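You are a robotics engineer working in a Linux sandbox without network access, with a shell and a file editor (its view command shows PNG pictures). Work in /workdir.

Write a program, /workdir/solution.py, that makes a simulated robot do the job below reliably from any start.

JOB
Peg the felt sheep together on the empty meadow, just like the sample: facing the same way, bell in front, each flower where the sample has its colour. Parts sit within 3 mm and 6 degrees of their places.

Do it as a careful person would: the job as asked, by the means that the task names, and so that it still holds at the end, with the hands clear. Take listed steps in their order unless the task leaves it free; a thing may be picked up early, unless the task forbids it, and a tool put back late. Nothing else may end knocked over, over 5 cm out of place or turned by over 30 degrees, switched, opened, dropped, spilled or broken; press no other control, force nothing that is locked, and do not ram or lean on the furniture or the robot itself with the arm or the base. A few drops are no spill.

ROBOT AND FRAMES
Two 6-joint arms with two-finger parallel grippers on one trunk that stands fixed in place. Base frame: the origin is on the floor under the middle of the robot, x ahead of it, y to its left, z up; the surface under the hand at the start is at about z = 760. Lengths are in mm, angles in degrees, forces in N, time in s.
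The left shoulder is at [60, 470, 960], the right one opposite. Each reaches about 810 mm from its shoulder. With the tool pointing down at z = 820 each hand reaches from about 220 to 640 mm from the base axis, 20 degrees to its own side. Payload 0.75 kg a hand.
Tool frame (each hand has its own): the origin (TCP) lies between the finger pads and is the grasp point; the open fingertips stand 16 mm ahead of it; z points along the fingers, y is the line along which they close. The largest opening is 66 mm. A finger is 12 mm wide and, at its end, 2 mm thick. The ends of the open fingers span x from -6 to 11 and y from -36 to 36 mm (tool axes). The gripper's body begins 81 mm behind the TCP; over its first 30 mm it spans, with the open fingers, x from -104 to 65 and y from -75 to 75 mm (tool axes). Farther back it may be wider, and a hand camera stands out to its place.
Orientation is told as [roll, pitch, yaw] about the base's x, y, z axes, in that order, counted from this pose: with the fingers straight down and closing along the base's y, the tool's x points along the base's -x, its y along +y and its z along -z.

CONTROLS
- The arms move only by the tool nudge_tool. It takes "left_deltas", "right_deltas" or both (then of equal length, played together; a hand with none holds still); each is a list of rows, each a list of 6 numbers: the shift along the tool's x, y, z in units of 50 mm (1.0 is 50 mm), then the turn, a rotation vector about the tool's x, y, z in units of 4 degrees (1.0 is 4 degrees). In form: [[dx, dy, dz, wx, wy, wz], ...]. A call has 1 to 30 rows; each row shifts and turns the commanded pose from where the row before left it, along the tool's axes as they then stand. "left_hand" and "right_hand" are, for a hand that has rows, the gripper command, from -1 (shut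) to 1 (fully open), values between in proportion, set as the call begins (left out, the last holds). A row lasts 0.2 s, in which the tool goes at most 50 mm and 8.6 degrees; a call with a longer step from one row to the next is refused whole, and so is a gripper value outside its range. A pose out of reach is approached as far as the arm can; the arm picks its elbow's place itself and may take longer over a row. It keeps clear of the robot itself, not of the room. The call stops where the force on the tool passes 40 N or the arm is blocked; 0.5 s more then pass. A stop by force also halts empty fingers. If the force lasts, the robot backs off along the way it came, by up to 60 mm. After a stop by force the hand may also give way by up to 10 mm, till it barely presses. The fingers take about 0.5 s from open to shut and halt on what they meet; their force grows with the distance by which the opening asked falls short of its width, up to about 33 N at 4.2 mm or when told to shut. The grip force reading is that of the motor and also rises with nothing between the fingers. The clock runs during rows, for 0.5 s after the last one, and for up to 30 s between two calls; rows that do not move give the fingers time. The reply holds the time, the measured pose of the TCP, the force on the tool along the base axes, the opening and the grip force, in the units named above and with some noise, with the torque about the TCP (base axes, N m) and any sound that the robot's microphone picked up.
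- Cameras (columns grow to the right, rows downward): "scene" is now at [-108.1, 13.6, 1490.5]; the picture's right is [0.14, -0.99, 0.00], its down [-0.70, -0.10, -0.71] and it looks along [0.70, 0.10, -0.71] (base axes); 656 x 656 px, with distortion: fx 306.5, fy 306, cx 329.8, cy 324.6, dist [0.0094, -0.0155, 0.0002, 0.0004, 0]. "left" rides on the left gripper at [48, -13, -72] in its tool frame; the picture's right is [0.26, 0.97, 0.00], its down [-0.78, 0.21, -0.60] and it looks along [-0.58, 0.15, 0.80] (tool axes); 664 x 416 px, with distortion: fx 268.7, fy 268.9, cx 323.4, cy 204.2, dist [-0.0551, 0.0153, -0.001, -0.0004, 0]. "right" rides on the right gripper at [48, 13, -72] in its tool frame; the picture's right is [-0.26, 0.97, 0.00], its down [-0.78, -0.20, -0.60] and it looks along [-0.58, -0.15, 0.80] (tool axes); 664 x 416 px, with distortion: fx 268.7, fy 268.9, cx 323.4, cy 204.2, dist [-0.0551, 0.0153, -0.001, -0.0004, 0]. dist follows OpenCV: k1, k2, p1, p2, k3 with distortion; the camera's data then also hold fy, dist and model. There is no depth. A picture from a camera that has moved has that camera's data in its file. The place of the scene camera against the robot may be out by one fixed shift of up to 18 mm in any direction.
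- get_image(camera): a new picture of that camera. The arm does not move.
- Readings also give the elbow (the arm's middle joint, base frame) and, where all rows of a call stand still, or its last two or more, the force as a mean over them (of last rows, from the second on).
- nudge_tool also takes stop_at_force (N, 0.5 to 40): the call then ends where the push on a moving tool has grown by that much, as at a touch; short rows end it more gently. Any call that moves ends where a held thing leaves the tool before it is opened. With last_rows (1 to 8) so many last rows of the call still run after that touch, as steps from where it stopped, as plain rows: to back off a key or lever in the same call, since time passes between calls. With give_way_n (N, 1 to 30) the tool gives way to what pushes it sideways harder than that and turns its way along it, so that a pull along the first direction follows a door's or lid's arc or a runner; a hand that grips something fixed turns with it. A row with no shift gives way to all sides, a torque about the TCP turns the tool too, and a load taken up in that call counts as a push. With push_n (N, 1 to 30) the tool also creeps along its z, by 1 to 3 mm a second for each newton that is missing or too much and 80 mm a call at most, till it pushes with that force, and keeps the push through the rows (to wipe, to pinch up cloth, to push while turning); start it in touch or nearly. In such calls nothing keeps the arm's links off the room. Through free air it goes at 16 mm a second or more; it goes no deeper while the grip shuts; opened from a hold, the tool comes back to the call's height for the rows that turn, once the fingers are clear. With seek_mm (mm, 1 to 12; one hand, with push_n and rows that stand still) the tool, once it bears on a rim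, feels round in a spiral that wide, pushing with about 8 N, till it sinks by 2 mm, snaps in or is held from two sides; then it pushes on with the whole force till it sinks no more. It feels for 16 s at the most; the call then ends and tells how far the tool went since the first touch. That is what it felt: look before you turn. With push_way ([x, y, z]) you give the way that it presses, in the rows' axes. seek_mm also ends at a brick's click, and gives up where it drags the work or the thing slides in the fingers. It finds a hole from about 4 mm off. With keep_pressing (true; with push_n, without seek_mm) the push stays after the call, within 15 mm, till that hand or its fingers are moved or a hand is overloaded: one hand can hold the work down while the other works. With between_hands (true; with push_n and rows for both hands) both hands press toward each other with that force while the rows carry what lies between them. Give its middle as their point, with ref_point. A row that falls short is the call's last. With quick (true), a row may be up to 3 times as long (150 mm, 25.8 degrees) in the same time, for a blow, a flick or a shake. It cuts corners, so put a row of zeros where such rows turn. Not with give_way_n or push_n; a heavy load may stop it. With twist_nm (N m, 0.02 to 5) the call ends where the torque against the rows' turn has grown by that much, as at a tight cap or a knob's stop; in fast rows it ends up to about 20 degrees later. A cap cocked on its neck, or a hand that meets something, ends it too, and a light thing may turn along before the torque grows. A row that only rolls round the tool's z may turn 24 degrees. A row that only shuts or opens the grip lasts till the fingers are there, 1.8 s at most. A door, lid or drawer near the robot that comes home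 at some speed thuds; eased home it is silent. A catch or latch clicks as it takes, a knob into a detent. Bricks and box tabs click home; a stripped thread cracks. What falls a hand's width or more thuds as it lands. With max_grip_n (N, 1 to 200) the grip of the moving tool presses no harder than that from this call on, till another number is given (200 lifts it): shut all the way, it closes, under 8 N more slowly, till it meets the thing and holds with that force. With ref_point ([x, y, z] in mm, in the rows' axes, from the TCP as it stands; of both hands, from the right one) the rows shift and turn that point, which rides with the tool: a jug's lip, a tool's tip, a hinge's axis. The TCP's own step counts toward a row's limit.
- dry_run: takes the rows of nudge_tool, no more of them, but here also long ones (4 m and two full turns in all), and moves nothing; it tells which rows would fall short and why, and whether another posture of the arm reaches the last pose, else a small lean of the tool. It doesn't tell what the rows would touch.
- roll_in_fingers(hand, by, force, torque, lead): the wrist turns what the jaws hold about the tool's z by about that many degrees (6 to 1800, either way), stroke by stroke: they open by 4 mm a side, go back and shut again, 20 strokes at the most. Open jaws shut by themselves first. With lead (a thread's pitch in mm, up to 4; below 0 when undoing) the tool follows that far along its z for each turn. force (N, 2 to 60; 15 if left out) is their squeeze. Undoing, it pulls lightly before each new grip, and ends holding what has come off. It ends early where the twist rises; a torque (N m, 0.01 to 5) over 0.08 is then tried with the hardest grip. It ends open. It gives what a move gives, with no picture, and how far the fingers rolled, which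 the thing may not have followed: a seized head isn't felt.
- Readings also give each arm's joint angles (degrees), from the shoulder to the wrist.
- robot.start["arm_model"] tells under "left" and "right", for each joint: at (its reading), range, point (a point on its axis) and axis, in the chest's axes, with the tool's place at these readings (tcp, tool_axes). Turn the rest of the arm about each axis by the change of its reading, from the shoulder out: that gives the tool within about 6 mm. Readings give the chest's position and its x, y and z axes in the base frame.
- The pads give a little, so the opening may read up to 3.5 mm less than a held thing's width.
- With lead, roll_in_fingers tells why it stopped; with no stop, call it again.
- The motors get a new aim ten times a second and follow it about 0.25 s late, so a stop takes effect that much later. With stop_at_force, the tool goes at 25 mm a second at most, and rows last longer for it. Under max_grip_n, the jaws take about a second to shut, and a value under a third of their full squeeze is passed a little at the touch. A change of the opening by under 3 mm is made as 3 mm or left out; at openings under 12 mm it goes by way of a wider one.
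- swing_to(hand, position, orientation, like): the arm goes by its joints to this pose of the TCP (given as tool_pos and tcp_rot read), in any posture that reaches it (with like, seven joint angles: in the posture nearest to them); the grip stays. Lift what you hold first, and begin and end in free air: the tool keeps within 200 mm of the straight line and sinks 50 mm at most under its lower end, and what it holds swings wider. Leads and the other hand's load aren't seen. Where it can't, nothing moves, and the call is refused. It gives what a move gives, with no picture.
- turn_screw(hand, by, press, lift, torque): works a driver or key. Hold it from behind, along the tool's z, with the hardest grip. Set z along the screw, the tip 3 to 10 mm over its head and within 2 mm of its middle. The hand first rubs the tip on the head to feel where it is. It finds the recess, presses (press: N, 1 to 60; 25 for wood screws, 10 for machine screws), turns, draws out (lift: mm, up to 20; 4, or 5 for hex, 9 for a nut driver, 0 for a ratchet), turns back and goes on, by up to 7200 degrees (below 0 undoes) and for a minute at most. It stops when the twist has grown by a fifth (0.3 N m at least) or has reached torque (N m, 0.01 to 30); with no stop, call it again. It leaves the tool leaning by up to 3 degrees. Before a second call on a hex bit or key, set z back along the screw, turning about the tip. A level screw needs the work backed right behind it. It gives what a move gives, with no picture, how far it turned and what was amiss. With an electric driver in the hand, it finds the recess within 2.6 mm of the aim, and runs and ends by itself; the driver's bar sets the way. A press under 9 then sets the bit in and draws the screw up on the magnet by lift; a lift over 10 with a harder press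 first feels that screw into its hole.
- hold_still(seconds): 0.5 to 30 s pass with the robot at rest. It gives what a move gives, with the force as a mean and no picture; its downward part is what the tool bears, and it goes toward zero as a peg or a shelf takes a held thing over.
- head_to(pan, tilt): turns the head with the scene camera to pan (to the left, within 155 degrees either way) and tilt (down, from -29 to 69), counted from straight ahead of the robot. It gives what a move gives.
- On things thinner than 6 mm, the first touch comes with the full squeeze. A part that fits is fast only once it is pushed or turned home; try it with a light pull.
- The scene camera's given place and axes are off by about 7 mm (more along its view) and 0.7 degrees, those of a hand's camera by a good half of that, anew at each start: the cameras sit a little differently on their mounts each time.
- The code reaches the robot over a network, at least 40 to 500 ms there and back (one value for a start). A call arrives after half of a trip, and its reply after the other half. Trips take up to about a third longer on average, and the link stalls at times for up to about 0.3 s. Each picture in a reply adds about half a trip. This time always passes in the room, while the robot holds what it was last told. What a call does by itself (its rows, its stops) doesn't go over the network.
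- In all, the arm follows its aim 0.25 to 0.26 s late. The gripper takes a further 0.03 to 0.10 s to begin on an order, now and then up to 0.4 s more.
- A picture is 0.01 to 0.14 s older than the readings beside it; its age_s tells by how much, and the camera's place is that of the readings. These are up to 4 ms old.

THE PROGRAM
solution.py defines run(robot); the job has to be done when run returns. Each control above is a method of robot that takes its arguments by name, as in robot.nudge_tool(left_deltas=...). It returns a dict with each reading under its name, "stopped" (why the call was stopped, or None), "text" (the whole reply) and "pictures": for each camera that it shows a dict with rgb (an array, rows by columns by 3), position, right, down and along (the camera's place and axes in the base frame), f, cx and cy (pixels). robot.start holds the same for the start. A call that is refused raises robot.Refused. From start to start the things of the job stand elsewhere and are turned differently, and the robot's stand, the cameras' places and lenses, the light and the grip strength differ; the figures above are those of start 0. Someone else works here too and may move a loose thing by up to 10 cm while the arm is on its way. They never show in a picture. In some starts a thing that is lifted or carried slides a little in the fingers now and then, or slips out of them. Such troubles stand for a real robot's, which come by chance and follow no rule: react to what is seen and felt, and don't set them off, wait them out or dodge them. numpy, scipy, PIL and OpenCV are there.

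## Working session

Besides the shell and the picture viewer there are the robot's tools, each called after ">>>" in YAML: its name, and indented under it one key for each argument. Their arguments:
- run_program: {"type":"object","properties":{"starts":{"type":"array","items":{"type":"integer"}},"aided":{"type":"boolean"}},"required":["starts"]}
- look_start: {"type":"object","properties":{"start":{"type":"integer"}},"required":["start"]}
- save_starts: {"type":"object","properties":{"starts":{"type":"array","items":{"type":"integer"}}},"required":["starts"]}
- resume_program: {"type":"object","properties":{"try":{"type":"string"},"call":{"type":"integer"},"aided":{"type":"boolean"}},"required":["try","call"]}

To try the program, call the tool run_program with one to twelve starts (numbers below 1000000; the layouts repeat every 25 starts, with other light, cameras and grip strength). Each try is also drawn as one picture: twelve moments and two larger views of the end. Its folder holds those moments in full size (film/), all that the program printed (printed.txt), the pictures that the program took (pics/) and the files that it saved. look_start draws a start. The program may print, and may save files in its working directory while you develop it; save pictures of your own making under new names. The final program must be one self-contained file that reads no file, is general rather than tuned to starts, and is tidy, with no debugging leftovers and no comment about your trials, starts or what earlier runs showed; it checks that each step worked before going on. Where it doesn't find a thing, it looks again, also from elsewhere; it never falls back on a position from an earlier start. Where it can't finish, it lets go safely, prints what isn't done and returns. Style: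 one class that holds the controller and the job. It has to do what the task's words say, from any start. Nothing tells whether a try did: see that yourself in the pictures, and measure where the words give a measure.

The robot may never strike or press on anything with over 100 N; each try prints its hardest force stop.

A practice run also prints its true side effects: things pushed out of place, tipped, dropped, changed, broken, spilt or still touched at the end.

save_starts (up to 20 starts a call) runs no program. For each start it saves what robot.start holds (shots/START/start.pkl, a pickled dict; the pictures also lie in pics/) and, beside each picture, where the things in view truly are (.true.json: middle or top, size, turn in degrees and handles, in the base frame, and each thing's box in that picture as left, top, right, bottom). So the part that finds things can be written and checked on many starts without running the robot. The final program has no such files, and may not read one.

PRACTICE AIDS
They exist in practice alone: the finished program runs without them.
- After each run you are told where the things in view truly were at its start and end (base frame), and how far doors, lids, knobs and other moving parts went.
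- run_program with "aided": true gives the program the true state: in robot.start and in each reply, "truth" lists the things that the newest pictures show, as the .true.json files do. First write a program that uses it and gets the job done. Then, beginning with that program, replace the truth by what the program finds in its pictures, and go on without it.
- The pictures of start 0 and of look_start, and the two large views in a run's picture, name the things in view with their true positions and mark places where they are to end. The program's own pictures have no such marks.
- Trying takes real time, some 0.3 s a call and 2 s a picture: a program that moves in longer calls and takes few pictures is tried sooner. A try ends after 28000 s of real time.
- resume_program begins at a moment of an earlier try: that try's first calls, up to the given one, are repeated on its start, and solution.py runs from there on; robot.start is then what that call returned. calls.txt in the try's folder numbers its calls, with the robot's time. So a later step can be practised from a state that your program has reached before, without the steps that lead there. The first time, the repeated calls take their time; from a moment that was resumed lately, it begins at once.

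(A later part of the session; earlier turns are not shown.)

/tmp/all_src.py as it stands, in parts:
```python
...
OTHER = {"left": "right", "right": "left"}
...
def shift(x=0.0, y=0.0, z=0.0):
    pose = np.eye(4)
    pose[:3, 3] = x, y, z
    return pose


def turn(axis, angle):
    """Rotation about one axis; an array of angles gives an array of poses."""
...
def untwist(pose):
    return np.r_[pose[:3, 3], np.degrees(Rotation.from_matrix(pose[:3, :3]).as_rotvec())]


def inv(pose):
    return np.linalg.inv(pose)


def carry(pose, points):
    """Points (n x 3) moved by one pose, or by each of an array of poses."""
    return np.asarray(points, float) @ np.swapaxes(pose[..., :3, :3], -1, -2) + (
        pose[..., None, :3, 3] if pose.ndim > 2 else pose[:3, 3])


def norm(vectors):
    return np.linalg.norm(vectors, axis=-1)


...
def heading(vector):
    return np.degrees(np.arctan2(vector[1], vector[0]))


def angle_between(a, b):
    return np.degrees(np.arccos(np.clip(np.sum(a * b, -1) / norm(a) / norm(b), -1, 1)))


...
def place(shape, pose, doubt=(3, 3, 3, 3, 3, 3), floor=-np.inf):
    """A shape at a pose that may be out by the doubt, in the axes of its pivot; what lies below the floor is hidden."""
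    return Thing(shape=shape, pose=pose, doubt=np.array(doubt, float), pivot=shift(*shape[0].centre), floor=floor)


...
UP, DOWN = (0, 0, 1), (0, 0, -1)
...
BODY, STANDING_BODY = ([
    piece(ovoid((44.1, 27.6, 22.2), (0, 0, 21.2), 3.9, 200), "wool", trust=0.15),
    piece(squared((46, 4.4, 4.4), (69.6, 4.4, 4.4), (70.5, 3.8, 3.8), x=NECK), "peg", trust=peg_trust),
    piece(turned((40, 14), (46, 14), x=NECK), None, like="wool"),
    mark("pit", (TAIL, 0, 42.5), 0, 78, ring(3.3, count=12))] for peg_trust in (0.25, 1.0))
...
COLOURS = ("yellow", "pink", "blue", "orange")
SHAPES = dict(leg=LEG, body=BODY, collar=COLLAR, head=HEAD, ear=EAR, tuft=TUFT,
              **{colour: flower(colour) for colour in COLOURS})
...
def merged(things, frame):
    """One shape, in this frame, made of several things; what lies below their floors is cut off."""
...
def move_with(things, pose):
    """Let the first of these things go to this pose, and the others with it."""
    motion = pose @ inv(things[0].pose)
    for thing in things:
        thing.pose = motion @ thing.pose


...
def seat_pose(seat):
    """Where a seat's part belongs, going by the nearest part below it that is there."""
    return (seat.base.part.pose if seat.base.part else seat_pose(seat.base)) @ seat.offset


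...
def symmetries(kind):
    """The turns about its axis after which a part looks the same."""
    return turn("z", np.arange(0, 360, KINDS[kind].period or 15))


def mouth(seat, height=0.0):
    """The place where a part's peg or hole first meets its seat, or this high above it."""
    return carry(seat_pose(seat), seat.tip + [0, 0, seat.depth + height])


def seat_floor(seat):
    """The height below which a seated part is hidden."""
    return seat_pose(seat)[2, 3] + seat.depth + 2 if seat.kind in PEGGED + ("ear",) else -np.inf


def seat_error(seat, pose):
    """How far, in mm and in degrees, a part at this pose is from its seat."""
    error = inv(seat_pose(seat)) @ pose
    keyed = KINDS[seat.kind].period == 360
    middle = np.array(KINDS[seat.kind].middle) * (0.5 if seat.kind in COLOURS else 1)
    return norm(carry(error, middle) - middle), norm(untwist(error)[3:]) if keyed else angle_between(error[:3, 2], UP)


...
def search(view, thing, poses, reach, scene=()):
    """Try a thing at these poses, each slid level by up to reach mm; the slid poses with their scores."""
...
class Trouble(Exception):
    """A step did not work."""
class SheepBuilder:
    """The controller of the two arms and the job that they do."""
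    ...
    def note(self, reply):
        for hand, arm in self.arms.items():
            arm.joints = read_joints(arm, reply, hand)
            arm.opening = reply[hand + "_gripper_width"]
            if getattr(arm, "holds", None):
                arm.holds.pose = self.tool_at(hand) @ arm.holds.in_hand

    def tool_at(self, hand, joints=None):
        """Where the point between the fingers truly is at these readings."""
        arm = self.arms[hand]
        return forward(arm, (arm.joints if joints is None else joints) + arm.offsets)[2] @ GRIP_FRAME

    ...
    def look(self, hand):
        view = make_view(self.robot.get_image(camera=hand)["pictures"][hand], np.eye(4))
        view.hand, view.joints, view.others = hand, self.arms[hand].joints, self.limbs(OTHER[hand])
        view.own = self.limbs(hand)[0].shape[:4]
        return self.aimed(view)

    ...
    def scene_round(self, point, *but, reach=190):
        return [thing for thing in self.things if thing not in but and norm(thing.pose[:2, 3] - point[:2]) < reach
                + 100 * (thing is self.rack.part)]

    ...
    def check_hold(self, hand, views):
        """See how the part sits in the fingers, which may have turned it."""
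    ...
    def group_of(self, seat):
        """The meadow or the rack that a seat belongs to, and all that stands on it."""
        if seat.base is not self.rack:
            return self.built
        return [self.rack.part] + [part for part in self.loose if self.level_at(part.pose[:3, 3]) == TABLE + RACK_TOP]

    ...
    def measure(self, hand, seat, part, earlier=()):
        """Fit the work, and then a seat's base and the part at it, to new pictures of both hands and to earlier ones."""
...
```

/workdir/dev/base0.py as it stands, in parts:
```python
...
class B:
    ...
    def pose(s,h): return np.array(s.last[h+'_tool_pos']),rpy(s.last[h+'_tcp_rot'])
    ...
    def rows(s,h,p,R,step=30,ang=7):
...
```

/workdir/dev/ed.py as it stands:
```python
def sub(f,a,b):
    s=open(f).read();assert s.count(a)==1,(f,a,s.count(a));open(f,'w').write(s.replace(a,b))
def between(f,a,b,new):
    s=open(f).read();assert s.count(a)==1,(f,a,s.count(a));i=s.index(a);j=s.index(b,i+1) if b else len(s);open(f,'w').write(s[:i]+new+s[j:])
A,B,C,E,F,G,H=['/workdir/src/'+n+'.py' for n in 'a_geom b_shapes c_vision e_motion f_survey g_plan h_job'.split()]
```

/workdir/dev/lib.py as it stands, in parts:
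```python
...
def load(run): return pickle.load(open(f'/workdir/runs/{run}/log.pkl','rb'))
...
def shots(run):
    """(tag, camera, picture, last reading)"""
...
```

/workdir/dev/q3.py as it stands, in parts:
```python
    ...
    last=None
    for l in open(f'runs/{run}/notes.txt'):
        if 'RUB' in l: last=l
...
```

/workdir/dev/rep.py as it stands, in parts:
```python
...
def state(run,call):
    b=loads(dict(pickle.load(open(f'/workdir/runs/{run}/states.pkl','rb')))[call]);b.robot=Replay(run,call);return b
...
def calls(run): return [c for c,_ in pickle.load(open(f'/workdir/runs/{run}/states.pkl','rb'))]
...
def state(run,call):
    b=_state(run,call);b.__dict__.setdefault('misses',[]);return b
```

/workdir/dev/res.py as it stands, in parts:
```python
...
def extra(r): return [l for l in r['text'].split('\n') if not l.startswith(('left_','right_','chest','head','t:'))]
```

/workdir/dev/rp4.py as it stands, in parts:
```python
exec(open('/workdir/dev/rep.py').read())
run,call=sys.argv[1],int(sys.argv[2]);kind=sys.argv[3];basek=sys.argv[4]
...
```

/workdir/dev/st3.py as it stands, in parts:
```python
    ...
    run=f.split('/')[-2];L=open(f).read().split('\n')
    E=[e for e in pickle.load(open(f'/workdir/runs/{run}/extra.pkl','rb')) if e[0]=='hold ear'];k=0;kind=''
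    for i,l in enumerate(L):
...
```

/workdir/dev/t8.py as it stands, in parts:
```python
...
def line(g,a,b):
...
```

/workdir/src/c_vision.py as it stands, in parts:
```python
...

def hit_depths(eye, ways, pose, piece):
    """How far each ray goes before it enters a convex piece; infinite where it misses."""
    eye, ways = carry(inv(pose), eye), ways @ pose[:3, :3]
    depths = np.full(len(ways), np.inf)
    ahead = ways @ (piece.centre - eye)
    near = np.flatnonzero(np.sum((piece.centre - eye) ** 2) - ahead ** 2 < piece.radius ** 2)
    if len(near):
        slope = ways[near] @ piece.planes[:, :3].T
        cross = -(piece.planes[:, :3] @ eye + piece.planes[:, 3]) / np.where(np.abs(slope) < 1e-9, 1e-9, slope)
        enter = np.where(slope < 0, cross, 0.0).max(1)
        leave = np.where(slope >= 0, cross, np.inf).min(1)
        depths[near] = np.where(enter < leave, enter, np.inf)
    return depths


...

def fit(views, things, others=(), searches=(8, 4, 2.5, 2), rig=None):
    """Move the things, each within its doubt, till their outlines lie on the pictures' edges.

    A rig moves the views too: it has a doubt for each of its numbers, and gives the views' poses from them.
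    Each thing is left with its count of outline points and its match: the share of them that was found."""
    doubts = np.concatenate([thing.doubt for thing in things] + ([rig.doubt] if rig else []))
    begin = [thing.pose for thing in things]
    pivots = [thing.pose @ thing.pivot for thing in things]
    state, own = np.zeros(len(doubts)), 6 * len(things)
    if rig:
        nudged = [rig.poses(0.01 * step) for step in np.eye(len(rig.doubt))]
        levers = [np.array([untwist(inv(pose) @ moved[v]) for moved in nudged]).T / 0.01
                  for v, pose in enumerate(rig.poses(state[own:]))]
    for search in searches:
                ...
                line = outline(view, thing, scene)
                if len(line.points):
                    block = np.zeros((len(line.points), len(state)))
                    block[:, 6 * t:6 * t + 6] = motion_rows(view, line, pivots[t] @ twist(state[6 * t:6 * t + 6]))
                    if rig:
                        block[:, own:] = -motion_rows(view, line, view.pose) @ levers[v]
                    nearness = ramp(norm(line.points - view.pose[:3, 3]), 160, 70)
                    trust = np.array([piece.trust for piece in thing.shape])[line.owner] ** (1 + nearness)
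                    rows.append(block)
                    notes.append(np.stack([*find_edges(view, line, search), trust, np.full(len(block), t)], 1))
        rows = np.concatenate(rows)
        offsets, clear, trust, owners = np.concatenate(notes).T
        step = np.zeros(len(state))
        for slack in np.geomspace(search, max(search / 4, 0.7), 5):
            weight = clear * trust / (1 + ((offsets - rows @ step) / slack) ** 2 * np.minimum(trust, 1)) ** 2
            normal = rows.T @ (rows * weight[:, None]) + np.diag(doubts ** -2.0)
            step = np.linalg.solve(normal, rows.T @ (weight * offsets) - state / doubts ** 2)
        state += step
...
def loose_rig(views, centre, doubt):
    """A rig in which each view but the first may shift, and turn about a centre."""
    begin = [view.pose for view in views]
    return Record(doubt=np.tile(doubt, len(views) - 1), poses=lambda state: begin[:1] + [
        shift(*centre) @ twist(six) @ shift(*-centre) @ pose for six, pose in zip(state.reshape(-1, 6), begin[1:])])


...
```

View /workdir/v_a.png

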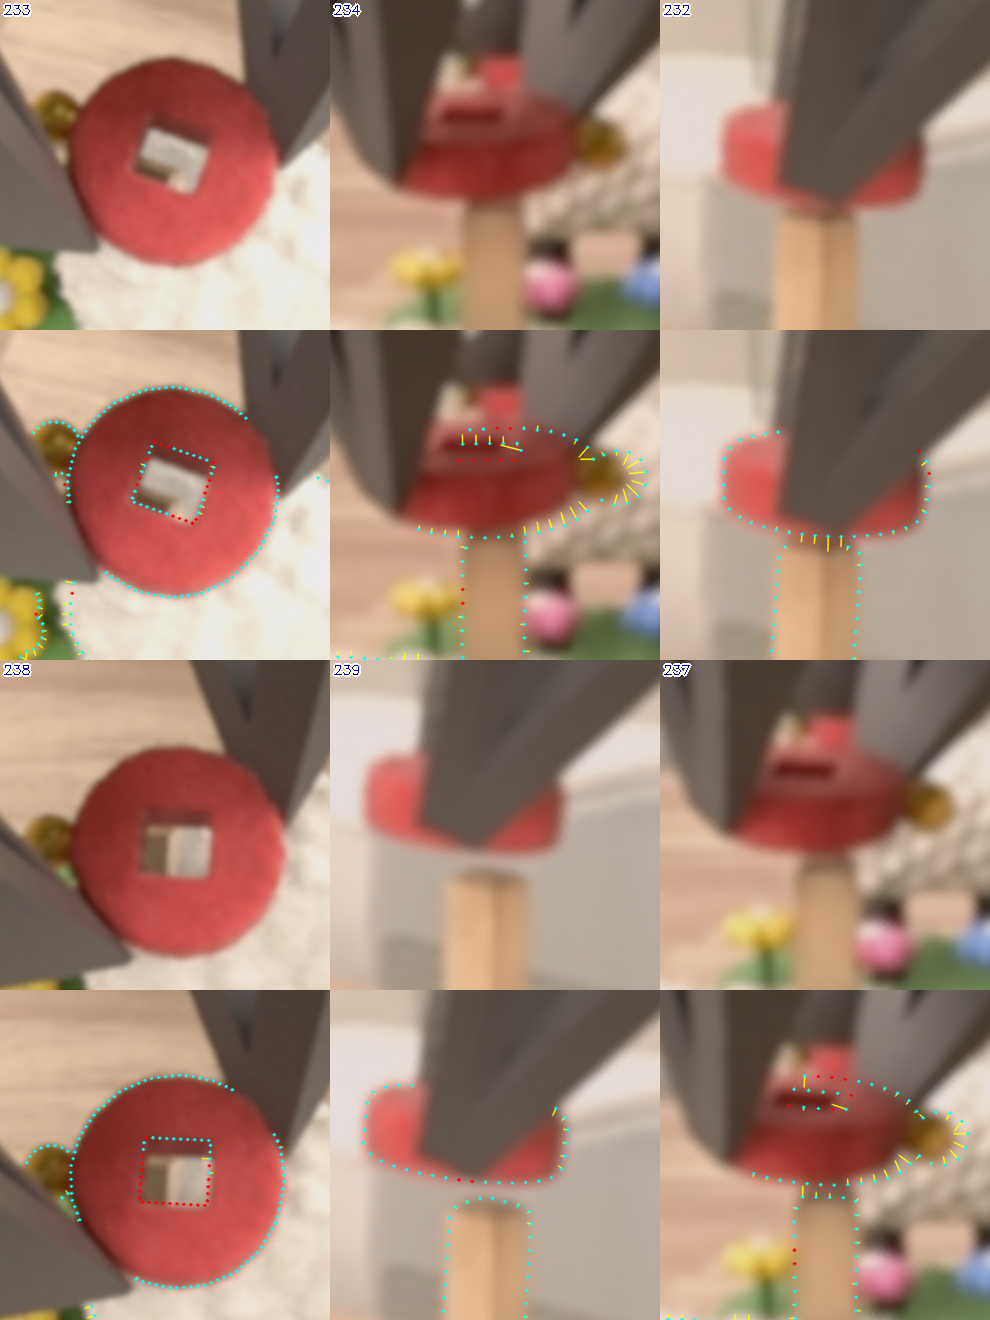

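```bash
cd /workdir && cat dev/logger.py; head -40 dev/st1.py; head -40 dev/st2.py; ls runs | tr '\n' ' '; du -sh runs; df -h /workdir | tail -1
```

```text
import pickle
np.set_printoptions(precision=2,suppress=True,linewidth=180)
def plain(t): return dict(pose=t.pose.copy(),floor=t.floor,shape=t.shape,kind=getattr(t,'kind',''))
def snap(R,tag,views,things,others,point): R.extra.append((tag,[dict(pose=v.pose.copy(),fingers=[plain(f) for f in v.fingers],index=v.index) for v in views],[plain(t) for t in things],[plain(t) for t in others],np.array(point)))
class Logged:
    def __init__(s,robot): s.r=robot; s.start=robot.start; s.Refused=robot.Refused; s.log=[]; s.tag=''; s.last=robot.start; s.extra=[]; s.states=[]; s.truth=robot.start.get('truth')
    def __getattr__(s,name):
        def call(**kw):
            r=getattr(s.r,name)(**kw)
            if r.get('truth'): s.truth=r['truth']
            if name=='get_image': s.log.append(('pic '+s.tag,dict(r,pictures={h:{k:v for k,v in p.items() if k!='rgb'} for h,p in r['pictures'].items()})))
            else:
                s.last=r; s.log.append((name,dict(r,args=kw)))
                if r.get('stopped'): print('   STOPPED',len(s.log),r['stopped'])
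            return r
        return call
    def save(s): pickle.dump(s.log,open('log.pkl','wb')); pickle.dump(s.extra,open('extra.pkl','wb')); pickle.dump(s.states,open('states.pkl','wb'))
CAL5={'left':([-0.52,0,0.31,2.16,0.58,0.39],[-10.99,0.04,4.29,0.34,0.32,-0.08],[48.5,-13,-72.2,-31.2,-24,72.4]),
      'right':([-1.81,-0.08,0.4,3.2,2.85,0.94],[-3.38,5.59,-8.75,-0.09,-0.24,0.1],[48.5,12.8,-72.8,-25.7,-33.4,100.8])}
def cal5(b):
    for h,(q,m,n) in CAL5.items(): b.arms[h].offsets=np.array(q); b.arms[h].mount=shift(*m[:3])@twist(n)@twist([0,0,0]+m[3:])
import io
class Pick(pickle.Pickler):
    def persistent_id(s,o): return o.__name__ if o is Thing or o is SheepBuilder else None
class Unpick(pickle.Unpickler):
    def persistent_load(s,name): return globals()[name]
def dumps(o): f=io.BytesIO();Pick(f).dump(o);return f.getvalue()
def loads(s): return Unpick(io.BytesIO(s)).load()
import re,glob,sys,numpy as np,collections
np.set_printoptions(precision=1,suppress=True,linewidth=160)
R=collections.defaultdict(list);C=collections.defaultdict(collections.Counter)
for f in sorted(glob.glob(f'/workdir/runs/{sys.argv[1]}*/notes.txt')):
    L=open(f).read().split('\n')
    for i,l in enumerate(L):
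        m=re.match(r'\s+RUB (\w+) .* calls (\d+)',l)
        if m:
            k=m[1] if m[1] not in('yellow','pink','blue','orange') else 'flower'
            ok=any('lower' in x and 'True' in x for x in L[i+1:i+5])
            C[k][(int(m[2]),ok)]+=1
            if ok and 'rel' in L[i+1]: R[k].append(np.array(L[i+1].split('rel [')[1].strip(' ]').split(),float))
for k in C:
    print(k,sorted(C[k].items()));a=np.array(R[k]);print('   med',np.median(a,0),'mad',1.48*np.median(np.abs(a-np.median(a,0)),0))
print(np.array(R['head']))
import re,glob,sys,numpy as np,collections
np.set_printoptions(precision=1,suppress=True,linewidth=160)
A=[];B=[]
v=lambda s:np.array(re.search(r'\[([^\]]*)\]',s)[1].split(),float)
for f in sorted(glob.glob(f'/workdir/runs/{sys.argv[1]}*/notes.txt')):
    L=open(f).read().split('\n')
    for i,l in enumerate(L):
        if 'RUB' in l and 'edge' in L[i-1]:
            A.append(v(L[i-1]))
            if 'calls 1 ' in l: B.append(v(l.split('calls')[1]))
for X in (A,B):
    X=np.array(X);print(len(X),'lat',np.percentile(np.hypot(X[:,0],X[:,1]),[50,75,90,97]),'z',np.percentile(X[:,2],[3,10,25,50,75,90,97]))
002_start1 004_start5 005_start4 005_start5 006_start5 007_start5 008_start5 009_start5 010_start5 011_start5 012_start20 013_start0 013_start1 013_start10 013_start11 013_start2 013_start3 013_start4 013_start5 013_start6 013_start7 013_start8 013_start9 014_start0 014_start2 014_start5 014_start6 015_start0 015_start2 015_start5 015_start6 016_start2 016_start5 017_start0 017_start11 017_start2 017_start4 017_start5 017_start6 018_start0 018_start5 019_start0 019_start11 019_start2 019_start4 019_start5 019_start6 020_start0 021_start0 022_start0 023_start11 023_start12 023_start14 023_start18 023_start2 023_start20 023_start21 023_start22 023_start4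 023_start5 023_start6 023_start9 024_start4 025_start4 025_start5 026_start11 026_start12 026_start15 026_start18 026_start19 026_start2 026_start20 026_start21 026_start23 026_start5 026_start6 026_start9 4.3G	runs
/dev/vda        252G  5.9G   76G   8% /
```

```bash
cd /workdir && cat > dev/ms.py <<'E'
"""offline test of measure: python3 dev/ms.py TAG PATCH kinds runs..."""
exec(open('/workdir/dev/rep.py').read())
import re
tag,patch,kinds=sys.argv[1:4]
if patch!='-': exec(open(patch).read())
CEN=dict(meadow=(0,0,10),body=(0,0,35.3),head=(-1.2,0,17.6),collar=(-3.8,0,4.4),leg=(0,0,28),tuft=(0,0,14.5),ear=(0,11.5,10),**{c:(0,0,21.4) for c in COLOURS})
WORD=dict(meadow='meadow',body='body',head='head',collar='collar',leg='leg',tuft='tuft',ear='ear',**{c:c for c in COLOURS})
out=[]
for run in sys.argv[4:]:
    L=load(run);S=shots(run);pk=[k for k,(t,r) in enumerate(L) if t.startswith('pic')]
    X=pickle.load(open(f'runs/{run}/extra.pkl','rb'));cs=calls(run)
    notes=open(f'runs/{run}/notes.txt').read()
    blocks={int(m[1]):(int(m[2]),m[3]) for m in re.finditer(r'c(\d+)\] SEAT \w+ (\d+) try \d+\n(.*?)(?=\[t\d+ c\d+\] (?:SEAT|LETGO)|\Z)',notes,re.S)}
    def tru(k,word,near):
        for j in range(k,0,-1):
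            c=[x for x in L[j][1].get('truth') or [] if word in x['name'] and norm(np.subtract(x['centre'],near))<22]
            if c: return min(c,key=lambda x:norm(np.subtract(x['centre'],near)))
    for c0,c1 in zip(cs,cs[1:]+[len(L)]):
        if c0 not in blocks or not re.search(r'onward \S+ False',blocks[c0][1]): continue
        idx,text=blocks[c0];b=state(run,c0);seat=b.seats[idx]
        if kinds!='all' and ('flower' if seat.kind in COLOURS else seat.kind) not in kinds.split(','): continue
        E_=[e for e in X if c0<=pk[e[1][0]['index']]<c1]
        holds=[e for e in E_ if e[0].startswith('hold')]
        n=len(re.findall(r'  meas ',text));M=[e for e in E_ if e[0][:4] in('meas','left')][:n]
        if not holds or not M: continue
        e=holds[0];i=e[1][0]['index'];hand=S[i][1];b.note(S[i][3]);d=e[2][0]
        part=min((p for p in b.loose if p.kind==seat.kind),key=lambda p:norm((p.pose-d['pose'])[:2,3]));b.loose.remove(part)
        part.pose,part.shape,part.floor=d['pose'],d['shape'],-np.inf;part.in_hand=inv(b.tool_at(hand))@part.pose
        part.pivot=inv(part.in_hand)@shift(*carry(inv(b.tool_at(hand)),e[4]));part.width=15;b.arms[hand].holds=part
        for old in b.built:
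            old.__dict__.setdefault('on_seat',np.eye(4))
        if 'settle' in globals(): settle(b)
        def view(i):
            t,h,p,r=S[i];b.note(r);b.robot=Record(get_image=lambda camera:{'pictures':{h:p}});v=SheepBuilder.look(b,h);v.index=i;return v
        for j,e in enumerate(M):
            ids=[v['index'] for v in e[1]]
            earlier=[view(i) for i in ids[2:]];held=e[0][:4]=='meas'
            if not held:
                b.note(S[ids[0]-1][3]);sym=min(symmetries(seat.kind),key=lambda s:norm(untwist(inv(seat_pose(seat)@s)@part.pose)[3:]))
                b.arms[hand].holds=None;part.shape,part.pivot=SHAPES[part.kind],shift(*SHAPES[part.kind][0].centre);b.loose.append(part)
                part.pose,part.on_seat,part.floor=seat_pose(seat)@sym,sym,seat_floor(seat)
            vs=[view(i) for i in ids[:2]];it=iter(vs);b.look=lambda h:next(it)
            try: b.measure(hand,seat,part,earlier)
            except Trouble as t: print(run,c0,j,t);break
            base=seat.base.part;bk=getattr(base,'kind','meadow');k=pk[ids[1]]
            pc,bc=carry(part.pose,CEN[part.kind]),carry(base.pose,CEN[bk])
            t,u=tru(k,WORD[part.kind],pc),tru(k,WORD[bk],bc)
            if not t or not u: continue
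            my=heading(base.pose[:2,0]);dy=(u['yaw']-my+90)%180-90
            tm=np.array(u['centre'])+carry(turn('z',my+dy),carry(inv(base.pose),mouth(seat))-CEN[bk])
            tip=carry(part.pose,seat.tip);err=(tip-mouth(seat))-(np.array(t['centre'])+tip-pc-tm)
            rec=dict(run=run,call=k,kind=part.kind,bk=bk,j=j,n=len(ids),held=held,err=carry(turn('z',-my),err),off=carry(turn('z',-my),tip-mouth(seat)),tilt=(angle_between(part.pose[:3,2],np.array(UP)),t['tilt']),btilt=(angle_between(base.pose[:3,2],np.array(UP)),u['tilt']),match=part.match,serr=seat_error(seat,part.pose),dyaw=((heading(part.pose[:2,0])-my)-(t['yaw']-u['yaw'])+90)%180-90)
            out.append(rec)
pickle.dump(out,open(f'/tmp/ms_{tag}.pkl','wb'))
E
cat > dev/ms2.py <<'E'
import sys,pickle,glob,numpy as np
np.set_printoptions(precision=2,suppress=True,linewidth=180)
for tag in sys.argv[1:]:
    R=sum((pickle.load(open(f,'rb')) for f in glob.glob(f'/tmp/ms_{tag}_?.pkl')),[]);print('==',tag,len(R))
    for key in sorted({(r['kind'] if r['kind'] not in('yellow','pink','blue','orange') else 'flower',r['bk']) for r in R}):
        Q=[r for r in R if (r['kind'] if r['kind'] not in('yellow','pink','blue','orange') else 'flower',r['bk'])==key]
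        H=[r for r in Q if r['n']==3]
        e=np.array([r['err'] for r in H]);lat=np.hypot(e[:,0],e[:,1])
        S=[r for r in Q if r['held'] and r['n']==2 and r['off'][2]<-4];so=np.array([np.hypot(*r['off'][:2]) for r in S]+[0])
        D=[r for r in Q if not r['held']];se=np.array([r['serr'] for r in D]+[(0,0)])
        print(f'{key[0]:6s} {key[1]:6s} n{len(H):3d} mean',e.mean(0),'sd',e.std(0),'lat50/90/max',np.percentile(lat,[50,90,100]),'btilt %.1f'%np.mean([abs(r['btilt'][0]-r['btilt'][1]) for r in H]),'tilt %.1f'%np.mean([abs(r['tilt'][0]-r['tilt'][1]) for r in H]),'sunk',np.percentile(so,[50,90,100]),'left',se.max(0), 'yaw %.1f'%np.std([r['dyaw'] for r in H]) if key[0] in('body','collar','head','ear') else '')
E
cat > dev/ms.sh <<'E'
#!/bin/bash
cd /workdir
python3 dev/ms.py $1_a $2 $3 026_start{2,5,6,9,11,12} 023_start{2,4,5,6,9,11} & python3 dev/ms.py $1_b $2 $3 026_start{15,18,19,20,21,23} 023_start{12,14,18,20,21,22}; wait
python3 dev/ms2.py $1
E
chmod +x dev/ms.sh; export OMP_NUM_THREADS=1 OPENBLAS_NUM_THREADS=1; time dev/ms.sh old - body,collar,head,ear,tuft
```

```text
== old 531
body   meadow n 25 mean [ 0.25 -0.44 -0.21] sd [0.68 0.75 0.69] lat50/90/max [0.95 1.67 2.06] btilt 0.8 tilt 0.8 sunk [1.4  3.25 5.79] left [3.99 4.24] yaw 2.1
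collar body   n 22 mean [-0.35 -0.51  0.38] sd [1.32 1.4  0.56] lat50/90/max [1.61 3.42 3.55] btilt 3.0 tilt 1.5 sunk [0.63 1.33 4.67] left [1.42 4.27] yaw 1.8
ear    head   n  7 mean [0.28 0.1  1.23] sd [0.51 0.69 0.66] lat50/90/max [0.69 1.41 1.67] btilt 0.7 tilt 1.2 sunk [1.31 3.2  3.52] left [3.88 9.4 ] yaw 2.3
head   body   n  7 mean [ 0.03  0.   -0.44] sd [0.35 0.43 0.14] lat50/90/max [0.59 0.68 0.77] btilt 0.7 tilt 1.1 sunk [1.17 2.76 3.19] left [4.63 5.18] yaw 0.9
tuft   body   n 18 mean [-0.04 -0.2  -0.5 ] sd [0.91 0.6  0.61] lat50/90/max [0.92 1.48 2.38] btilt 1.5 tilt 1.3 sunk [1.   1.97 6.9 ] left [2.69 1.65] 
tuft   head   n  1 mean [ 0.49 -0.38  1.17] sd [0. 0. 0.] lat50/90/max [0.62 0.62 0.62] btilt 0.9 tilt 0.5 sunk [0.29 1.17 1.25] left [0.62 0.69] 
real	3m17.348s
user	5m47.980s
sys	0m3.819s
```

```bash
cd /workdir && python3 - <<'E'
s=open('dev/ms2.py').read()
s=s.replace("H=[r for r in Q if r['n']==3]\n","for H in ([r for r in Q if r['n']==3],[r for r in Q if r['n']==2 and r['held'] and r['off'][2]>2.5]):\n")
a,b=s.split("r['off'][2]>2.5]):\n")
s=a+"r['off'][2]>2.5]):\n"+"".join('  '+l+'\n' for l in b.splitlines())
open('dev/ms2.py','w').write(s)
exec(open('dev/ed.py').read())
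sub(C,"def fit(views, things, others=(), searches=(8, 4, 2.5, 2), rig=None):","def fit(views, things, others=(), searches=(8, 4, 2.5, 2), rig=None, focus=None):")
sub(C,"""    A rig moves the views too: it has a doubt for each of its numbers, and gives the views' poses from them.
""","""    A rig moves the views too: it has a doubt for each of its numbers, and gives the views' poses from them.
    With a focus, outlines count the less, the farther from that point they are.
""")
sub(C,"""                    rows.append(block)
""","""                    if focus is not None:
                        trust /= 1 + (norm(line.points - focus) / FOCUS_WIDTH) ** 2
                    rows.append(block)
""")
sub(C,"\n\ndef hit_depths","FOCUS_WIDTH = 20.0\n\n\ndef hit_depths")
E
sed -n 103,112p src/c_vision.py
cat > /tmp/p1.py <<'E'
FOCUS_WIDTH=float(__import__('os').environ.get('FW',20))
TILT=float(__import__('os').environ.get('TILT',0.5))
def settle(b):
    for s in b.seats:
        if s.part:
            s.part.pose=seat_pose(s)@min(symmetries(s.kind),key=lambda y:norm(untwist(inv(seat_pose(s)@y)@s.part.pose)[3:]))
def measure(self, hand, seat, part, earlier=()):
    views = [self.look(hand), self.look(OTHER[hand]), *earlier]
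    base, centre, held = seat.base.part, mouth(seat), self.arms[hand].holds
    group = [thing for thing in self.group_of(seat) if thing is not part]
    others = self.scene_round(centre, part, *group)
    base.shape = STANDING_BODY if base.shape is BODY else base.shape
    settle(self)
    whole = place(merged(group, group[0].pose), group[0].pose, (4, 4, 3, 1, 1, 2))
    whole.pivot = shift(*carry(inv(whole.pose), centre))
    fit(views, [whole], others + [part], (14, 8, 4), loose_rig(views, centre, (3, 3, 3, 0.4, 0.4, 0.4)))
    if whole.match < 0.25:
        raise Trouble(f"the place of the {part.kind} part is not where it should be")
    move_with(group, whole.pose)
    centre=mouth(seat)
    if base is group[0]:
        base, rest = whole, []
        whole.doubt = np.array([1.5, 1.5, 1.5, 0.5, 0.5, 1])
    else:
        rest = [place(merged([thing for thing in group if thing is not base], whole.pose), whole.pose, [1e-3] * 6)]
        base.doubt = np.array([2, 2, 1, TILT, TILT, 2.5])
        base.pivot = shift(*carry(inv(base.pose), centre))
    if held:
        self.check_hold(hand, views)
    else:
        part.pose = seat_pose(seat) @ part.on_seat
    part.doubt = np.array([1.5, 0.7, 1.5, 3, 6, 3] if held else [1.5, 1.5, 3, 4, 4, 4])
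    fit(views, [base, part] + rest, others, (12,) * (part.kind == "body") + (8, 5, 3, 2),
        loose_rig(views, centre, (1.5, 1.5, 1.5, 0.3, 0.3, 0.3)), centre)
    move_with(group, whole.pose)
    if part.match < 0.3:
        raise Trouble(f"the {part.kind} part is not seen where it should be")
    if held:
        part.in_hand = inv(self.tool_at(hand)) @ part.pose
SheepBuilder.measure=measure
E
export OMP_NUM_THREADS=1 OPENBLAS_NUM_THREADS=1; python3 dev/ms2.py old; FW=20 dev/ms.sh f20 /tmp/p1.py body,collar,head,ear,tuft;  FW=2000 dev/ms.sh f2000 /tmp/p1.py body,collar,head,ear,tuft
```

```text
    "stem": lambda c: dark(c.light, 130, 35) * ramp(c.rosy, 0.03, -0.04) * ramp(c.lime, 0.0, 0.06),
    "yellow": lambda c: ramp(c.lime, 0.14, 0.26) * ramp(c.rosy, 0.19, 0.13) * ramp(c.rosy, -0.06, -0.02),
    "orange": lambda c: ramp(c.lime, 0.09, 0.14) * ramp(c.rosy, 0.16, 0.23),
    "pink": lambda c: ramp(c.lime, 0.01, -0.05) * ramp(c.rosy, 0.1, 0.17),
    "blue": lambda c: ramp(c.warm, -0.04, -0.17) * ramp(c.light, 30, 55),
}


# ---------------------------------------------------------------- fitting shapes to pictures

== old 531
body   meadow n 25 mean [ 0.25 -0.44 -0.21] sd [0.68 0.75 0.69] lat50/90/max [0.95 1.67 2.06] btilt 0.8 tilt 0.8 sunk [1.4  3.25 5.79] left [3.99 4.24] yaw 2.1
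body   meadow n 26 mean [ 0.06 -0.26  0.17] sd [0.92 0.98 1.19] lat50/90/max [1.02 2.12 2.45] btilt 0.8 tilt 0.7 sunk [1.4  3.25 5.79] left [3.99 4.24] yaw 1.1
collar body   n 22 mean [-0.35 -0.51  0.38] sd [1.32 1.4  0.56] lat50/90/max [1.61 3.42 3.55] btilt 3.0 tilt 1.5 sunk [0.63 1.33 4.67] left [1.42 4.27] yaw 1.8
collar body   n 24 mean [ 0.76 -0.07  0.6 ] sd [1.57 0.95 1.31] lat50/90/max [1.29 3.56 4.71] btilt 1.2 tilt 0.7 sunk [0.63 1.33 4.67] left [1.42 4.27] yaw 1.4
ear    head   n  7 mean [0.28 0.1  1.23] sd [0.51 0.69 0.66] lat50/90/max [0.69 1.41 1.67] btilt 0.7 tilt 1.2 sunk [1.31 3.2  3.52] left [3.88 9.4 ] yaw 2.3
ear    head   n 28 mean [ 1.88 -0.41  0.85] sd [1.97 0.88 1.39] lat50/90/max [1.39 5.52 6.2 ] btilt 0.9 tilt 14.4 sunk [1.31 3.2  3.52] left [3.88 9.4 ] yaw 12.2
head   body   n  7 mean [ 0.03  0.   -0.44] sd [0.35 0.43 0.14] lat50/90/max [0.59 0.68 0.77] btilt 0.7 tilt 1.1 sunk [1.17 2.76 3.19] left [4.63 5.18] yaw 0.9
head   body   n 38 mean [-0.44  1.94 -0.79] sd [1.77 2.57 1.16] lat50/90/max [1.88 6.57 7.36] btilt 2.3 tilt 0.8 sunk [1.17 2.76 3.19] left [4.63 5.18] yaw 1.0
tuft   body   n 18 mean [-0.04 -0.2  -0.5 ] sd [0.91 0.6  0.61] lat50/90/max [0.92 1.48 2.38] btilt 1.5 tilt 1.3 sunk [1.   1.97 6.9 ] left [2.69 1.65] 
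tuft   body   n 26 mean [-0.56 -0.14 -0.41] sd [0.72 0.69 0.72] lat50/90/max [0.93 1.82 2.21] btilt 1.5 tilt 1.3 sunk [1.   1.97 6.9 ] left [2.69 1.65] 
tuft   head   n  1 mean [ 0.49 -0.38  1.17] sd [0. 0. 0.] lat50/90/max [0.62 0.62 0.62] btilt 0.9 tilt 0.5 sunk [0.29 1.17 1.25] left [0.62 0.69] 
tuft   head   n  7 mean [0.83 0.12 1.23] sd [0.72 0.26 0.5 ] lat50/90/max [1.   1.58 1.82] btilt 0.9 tilt 0.8 sunk [0.29 1.17 1.25] left [0.62 0.69] 
== f20 531
body   meadow n 25 mean [ 0.34 -0.27 -0.68] sd [0.62 0.54 0.66] lat50/90/max [0.79 1.3  1.72] btilt 0.4 tilt 1.5 sunk [1.35 3.71 6.22] left [2.69 3.53] yaw 1.9
body   meadow n 23 mean [ 0.41 -0.21 -0.14] sd [1.23 0.72 0.61] lat50/90/max [1.19 1.59 4.61] btilt 0.6 tilt 0.8 sunk [1.35 3.71 6.22] left [2.69 3.53] yaw 1.3
collar body   n 22 mean [0.28 0.19 0.11] sd [0.62 0.72 0.51] lat50/90/max [0.86 1.47 1.9 ] btilt 0.4 tilt 1.0 sunk [0.53 0.94 4.54] left [4.4  2.33] yaw 1.2
collar body   n 20 mean [ 0.45 -0.14  0.2 ] sd [0.56 1.05 0.64] lat50/90/max [0.71 1.85 3.36] btilt 0.6 tilt 0.6 sunk [0.53 0.94 4.54] left [4.4  2.33] yaw 1.4
ear    head   n  7 mean [0.36 0.1  1.23] sd [0.43 0.56 0.91] lat50/90/max [0.41 1.18 1.6 ] btilt 0.6 tilt 1.1 sunk [1.49 2.88 3.76] left [3.55 8.38] yaw 1.4
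ear    head   n 32 mean [ 1.91 -0.52  0.87] sd [2.11 0.97 1.36] lat50/90/max [1.52 5.92 6.58] btilt 0.5 tilt 13.9 sunk [1.49 2.88 3.76] left [3.55 8.38] yaw 10.9
head   body   n  7 mean [-0.09 -0.01 -0.77] sd [0.23 0.38 0.35] lat50/90/max [0.5  0.53 0.54] btilt 0.7 tilt 0.9 sunk [0.91 1.44 2.2 ] left [2.11 4.21] yaw 1.0
head   body   n 40 mean [-0.05  0.73 -0.44] sd [0.66 1.22 0.59] lat50/90/max [0.94 2.49 3.47] btilt 0.6 tilt 0.5 sunk [0.91 1.44 2.2 ] left [2.11 4.21] yaw 0.9
tuft   body   n 18 mean [-0.12 -0.15 -0.47] sd [0.91 0.57 0.73] lat50/90/max [0.94 1.69 2.  ] btilt 0.7 tilt 1.2 sunk [0.99 2.29 5.63] left [2.67 0.38] 
tuft   body   n 25 mean [-0.6  -0.2  -0.34] sd [0.77 0.6  0.59] lat50/90/max [0.87 1.83 1.92] btilt 0.7 tilt 1.3 sunk [0.99 2.29 5.63] left [2.67 0.38] 
tuft   head   n  1 mean [ 0.52 -0.77  1.15] sd [0. 0. 0.] lat50/90/max [0.94 0.94 0.94] btilt 0.4 tilt 0.5 sunk [0.43 0.84 1.05] left [0.93 0.19] 
tuft   head   n  7 mean [ 0.79 -0.07  1.38] sd [0.62 0.33 0.45] lat50/90/max [0.87 1.5  1.63] btilt 0.8 tilt 0.7 sunk [0.43 0.84 1.05] left [0.93 0.19] 
023_start22 649 7 the ear part is not seen where it should be
== f2000 527
body   meadow n 25 mean [ 0.29 -0.11 -0.18] sd [0.64 0.59 0.82] lat50/90/max [0.78 1.39 1.63] btilt 0.5 tilt 1.1 sunk [1.6  3.74 6.93] left [3.75 4.47] yaw 1.9
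body   meadow n 24 mean [ 0.02 -0.13 -0.1 ] sd [0.79 0.76 0.85] lat50/90/max [1.04 1.68 1.99] btilt 0.6 tilt 0.7 sunk [1.6  3.74 6.93] left [3.75 4.47] yaw 1.2
collar body   n 22 mean [0.04 0.33 0.4 ] sd [0.81 0.71 0.49] lat50/90/max [1.05 1.54 1.89] btilt 0.5 tilt 1.2 sunk [0.65 1.03 4.72] left [4.27 3.42] yaw 1.2
collar body   n 21 mean [ 0.46 -0.1   0.35] sd [0.77 0.99 0.58] lat50/90/max [0.79 1.66 3.32] btilt 0.6 tilt 0.6 sunk [0.65 1.03 4.72] left [4.27 3.42] yaw 1.3
ear    head   n  7 mean [0.42 0.16 1.26] sd [0.39 0.53 1.  ] lat50/90/max [0.6  1.17 1.58] btilt 0.6 tilt 1.5 sunk [1.47 2.97 4.01] left [3.77 9.01] yaw 1.6
ear    head   n 30 mean [ 1.75 -0.51  1.09] sd [1.87 0.95 1.21] lat50/90/max [1.33 5.   6.56] btilt 0.6 tilt 10.8 sunk [1.47 2.97 4.01] left [3.77 9.01] yaw 10.3
head   body   n  7 mean [-0.08 -0.01 -0.66] sd [0.27 0.36 0.34] lat50/90/max [0.47 0.54 0.55] btilt 0.7 tilt 0.9 sunk [0.93 1.58 2.15] left [2.3  4.66] yaw 0.7
head   body   n 41 mean [-0.16  0.8  -0.34] sd [0.67 1.33 0.65] lat50/90/max [1.24 2.75 3.45] btilt 0.6 tilt 0.6 sunk [0.93 1.58 2.15] left [2.3  4.66] yaw 1.2
tuft   body   n 18 mean [ 0.06 -0.22 -0.3 ] sd [0.97 0.59 0.8 ] lat50/90/max [0.98 1.78 2.33] btilt 0.8 tilt 1.5 sunk [1.23 1.89 5.7 ] left [2.69 0.9 ] 
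tuft   body   n 25 mean [-0.48 -0.19 -0.14] sd [0.85 0.61 0.78] lat50/90/max [0.92 1.78 2.15] btilt 0.8 tilt 1.4 sunk [1.23 1.89 5.7 ] left [2.69 0.9 ] 
tuft   head   n  1 mean [ 0.46 -0.7   1.08] sd [0. 0. 0.] lat50/90/max [0.83 0.83 0.83] btilt 0.4 tilt 0.7 sunk [0.4  0.89 1.14] left [0.68 0.37] 
tuft   head   n  7 mean [ 0.82 -0.06  1.32] sd [0.65 0.36 0.45] lat50/90/max [0.99 1.5  1.75] btilt 0.8 tilt 0.8 sunk [0.4  0.89 1.14] left [0.68 0.37] 
```

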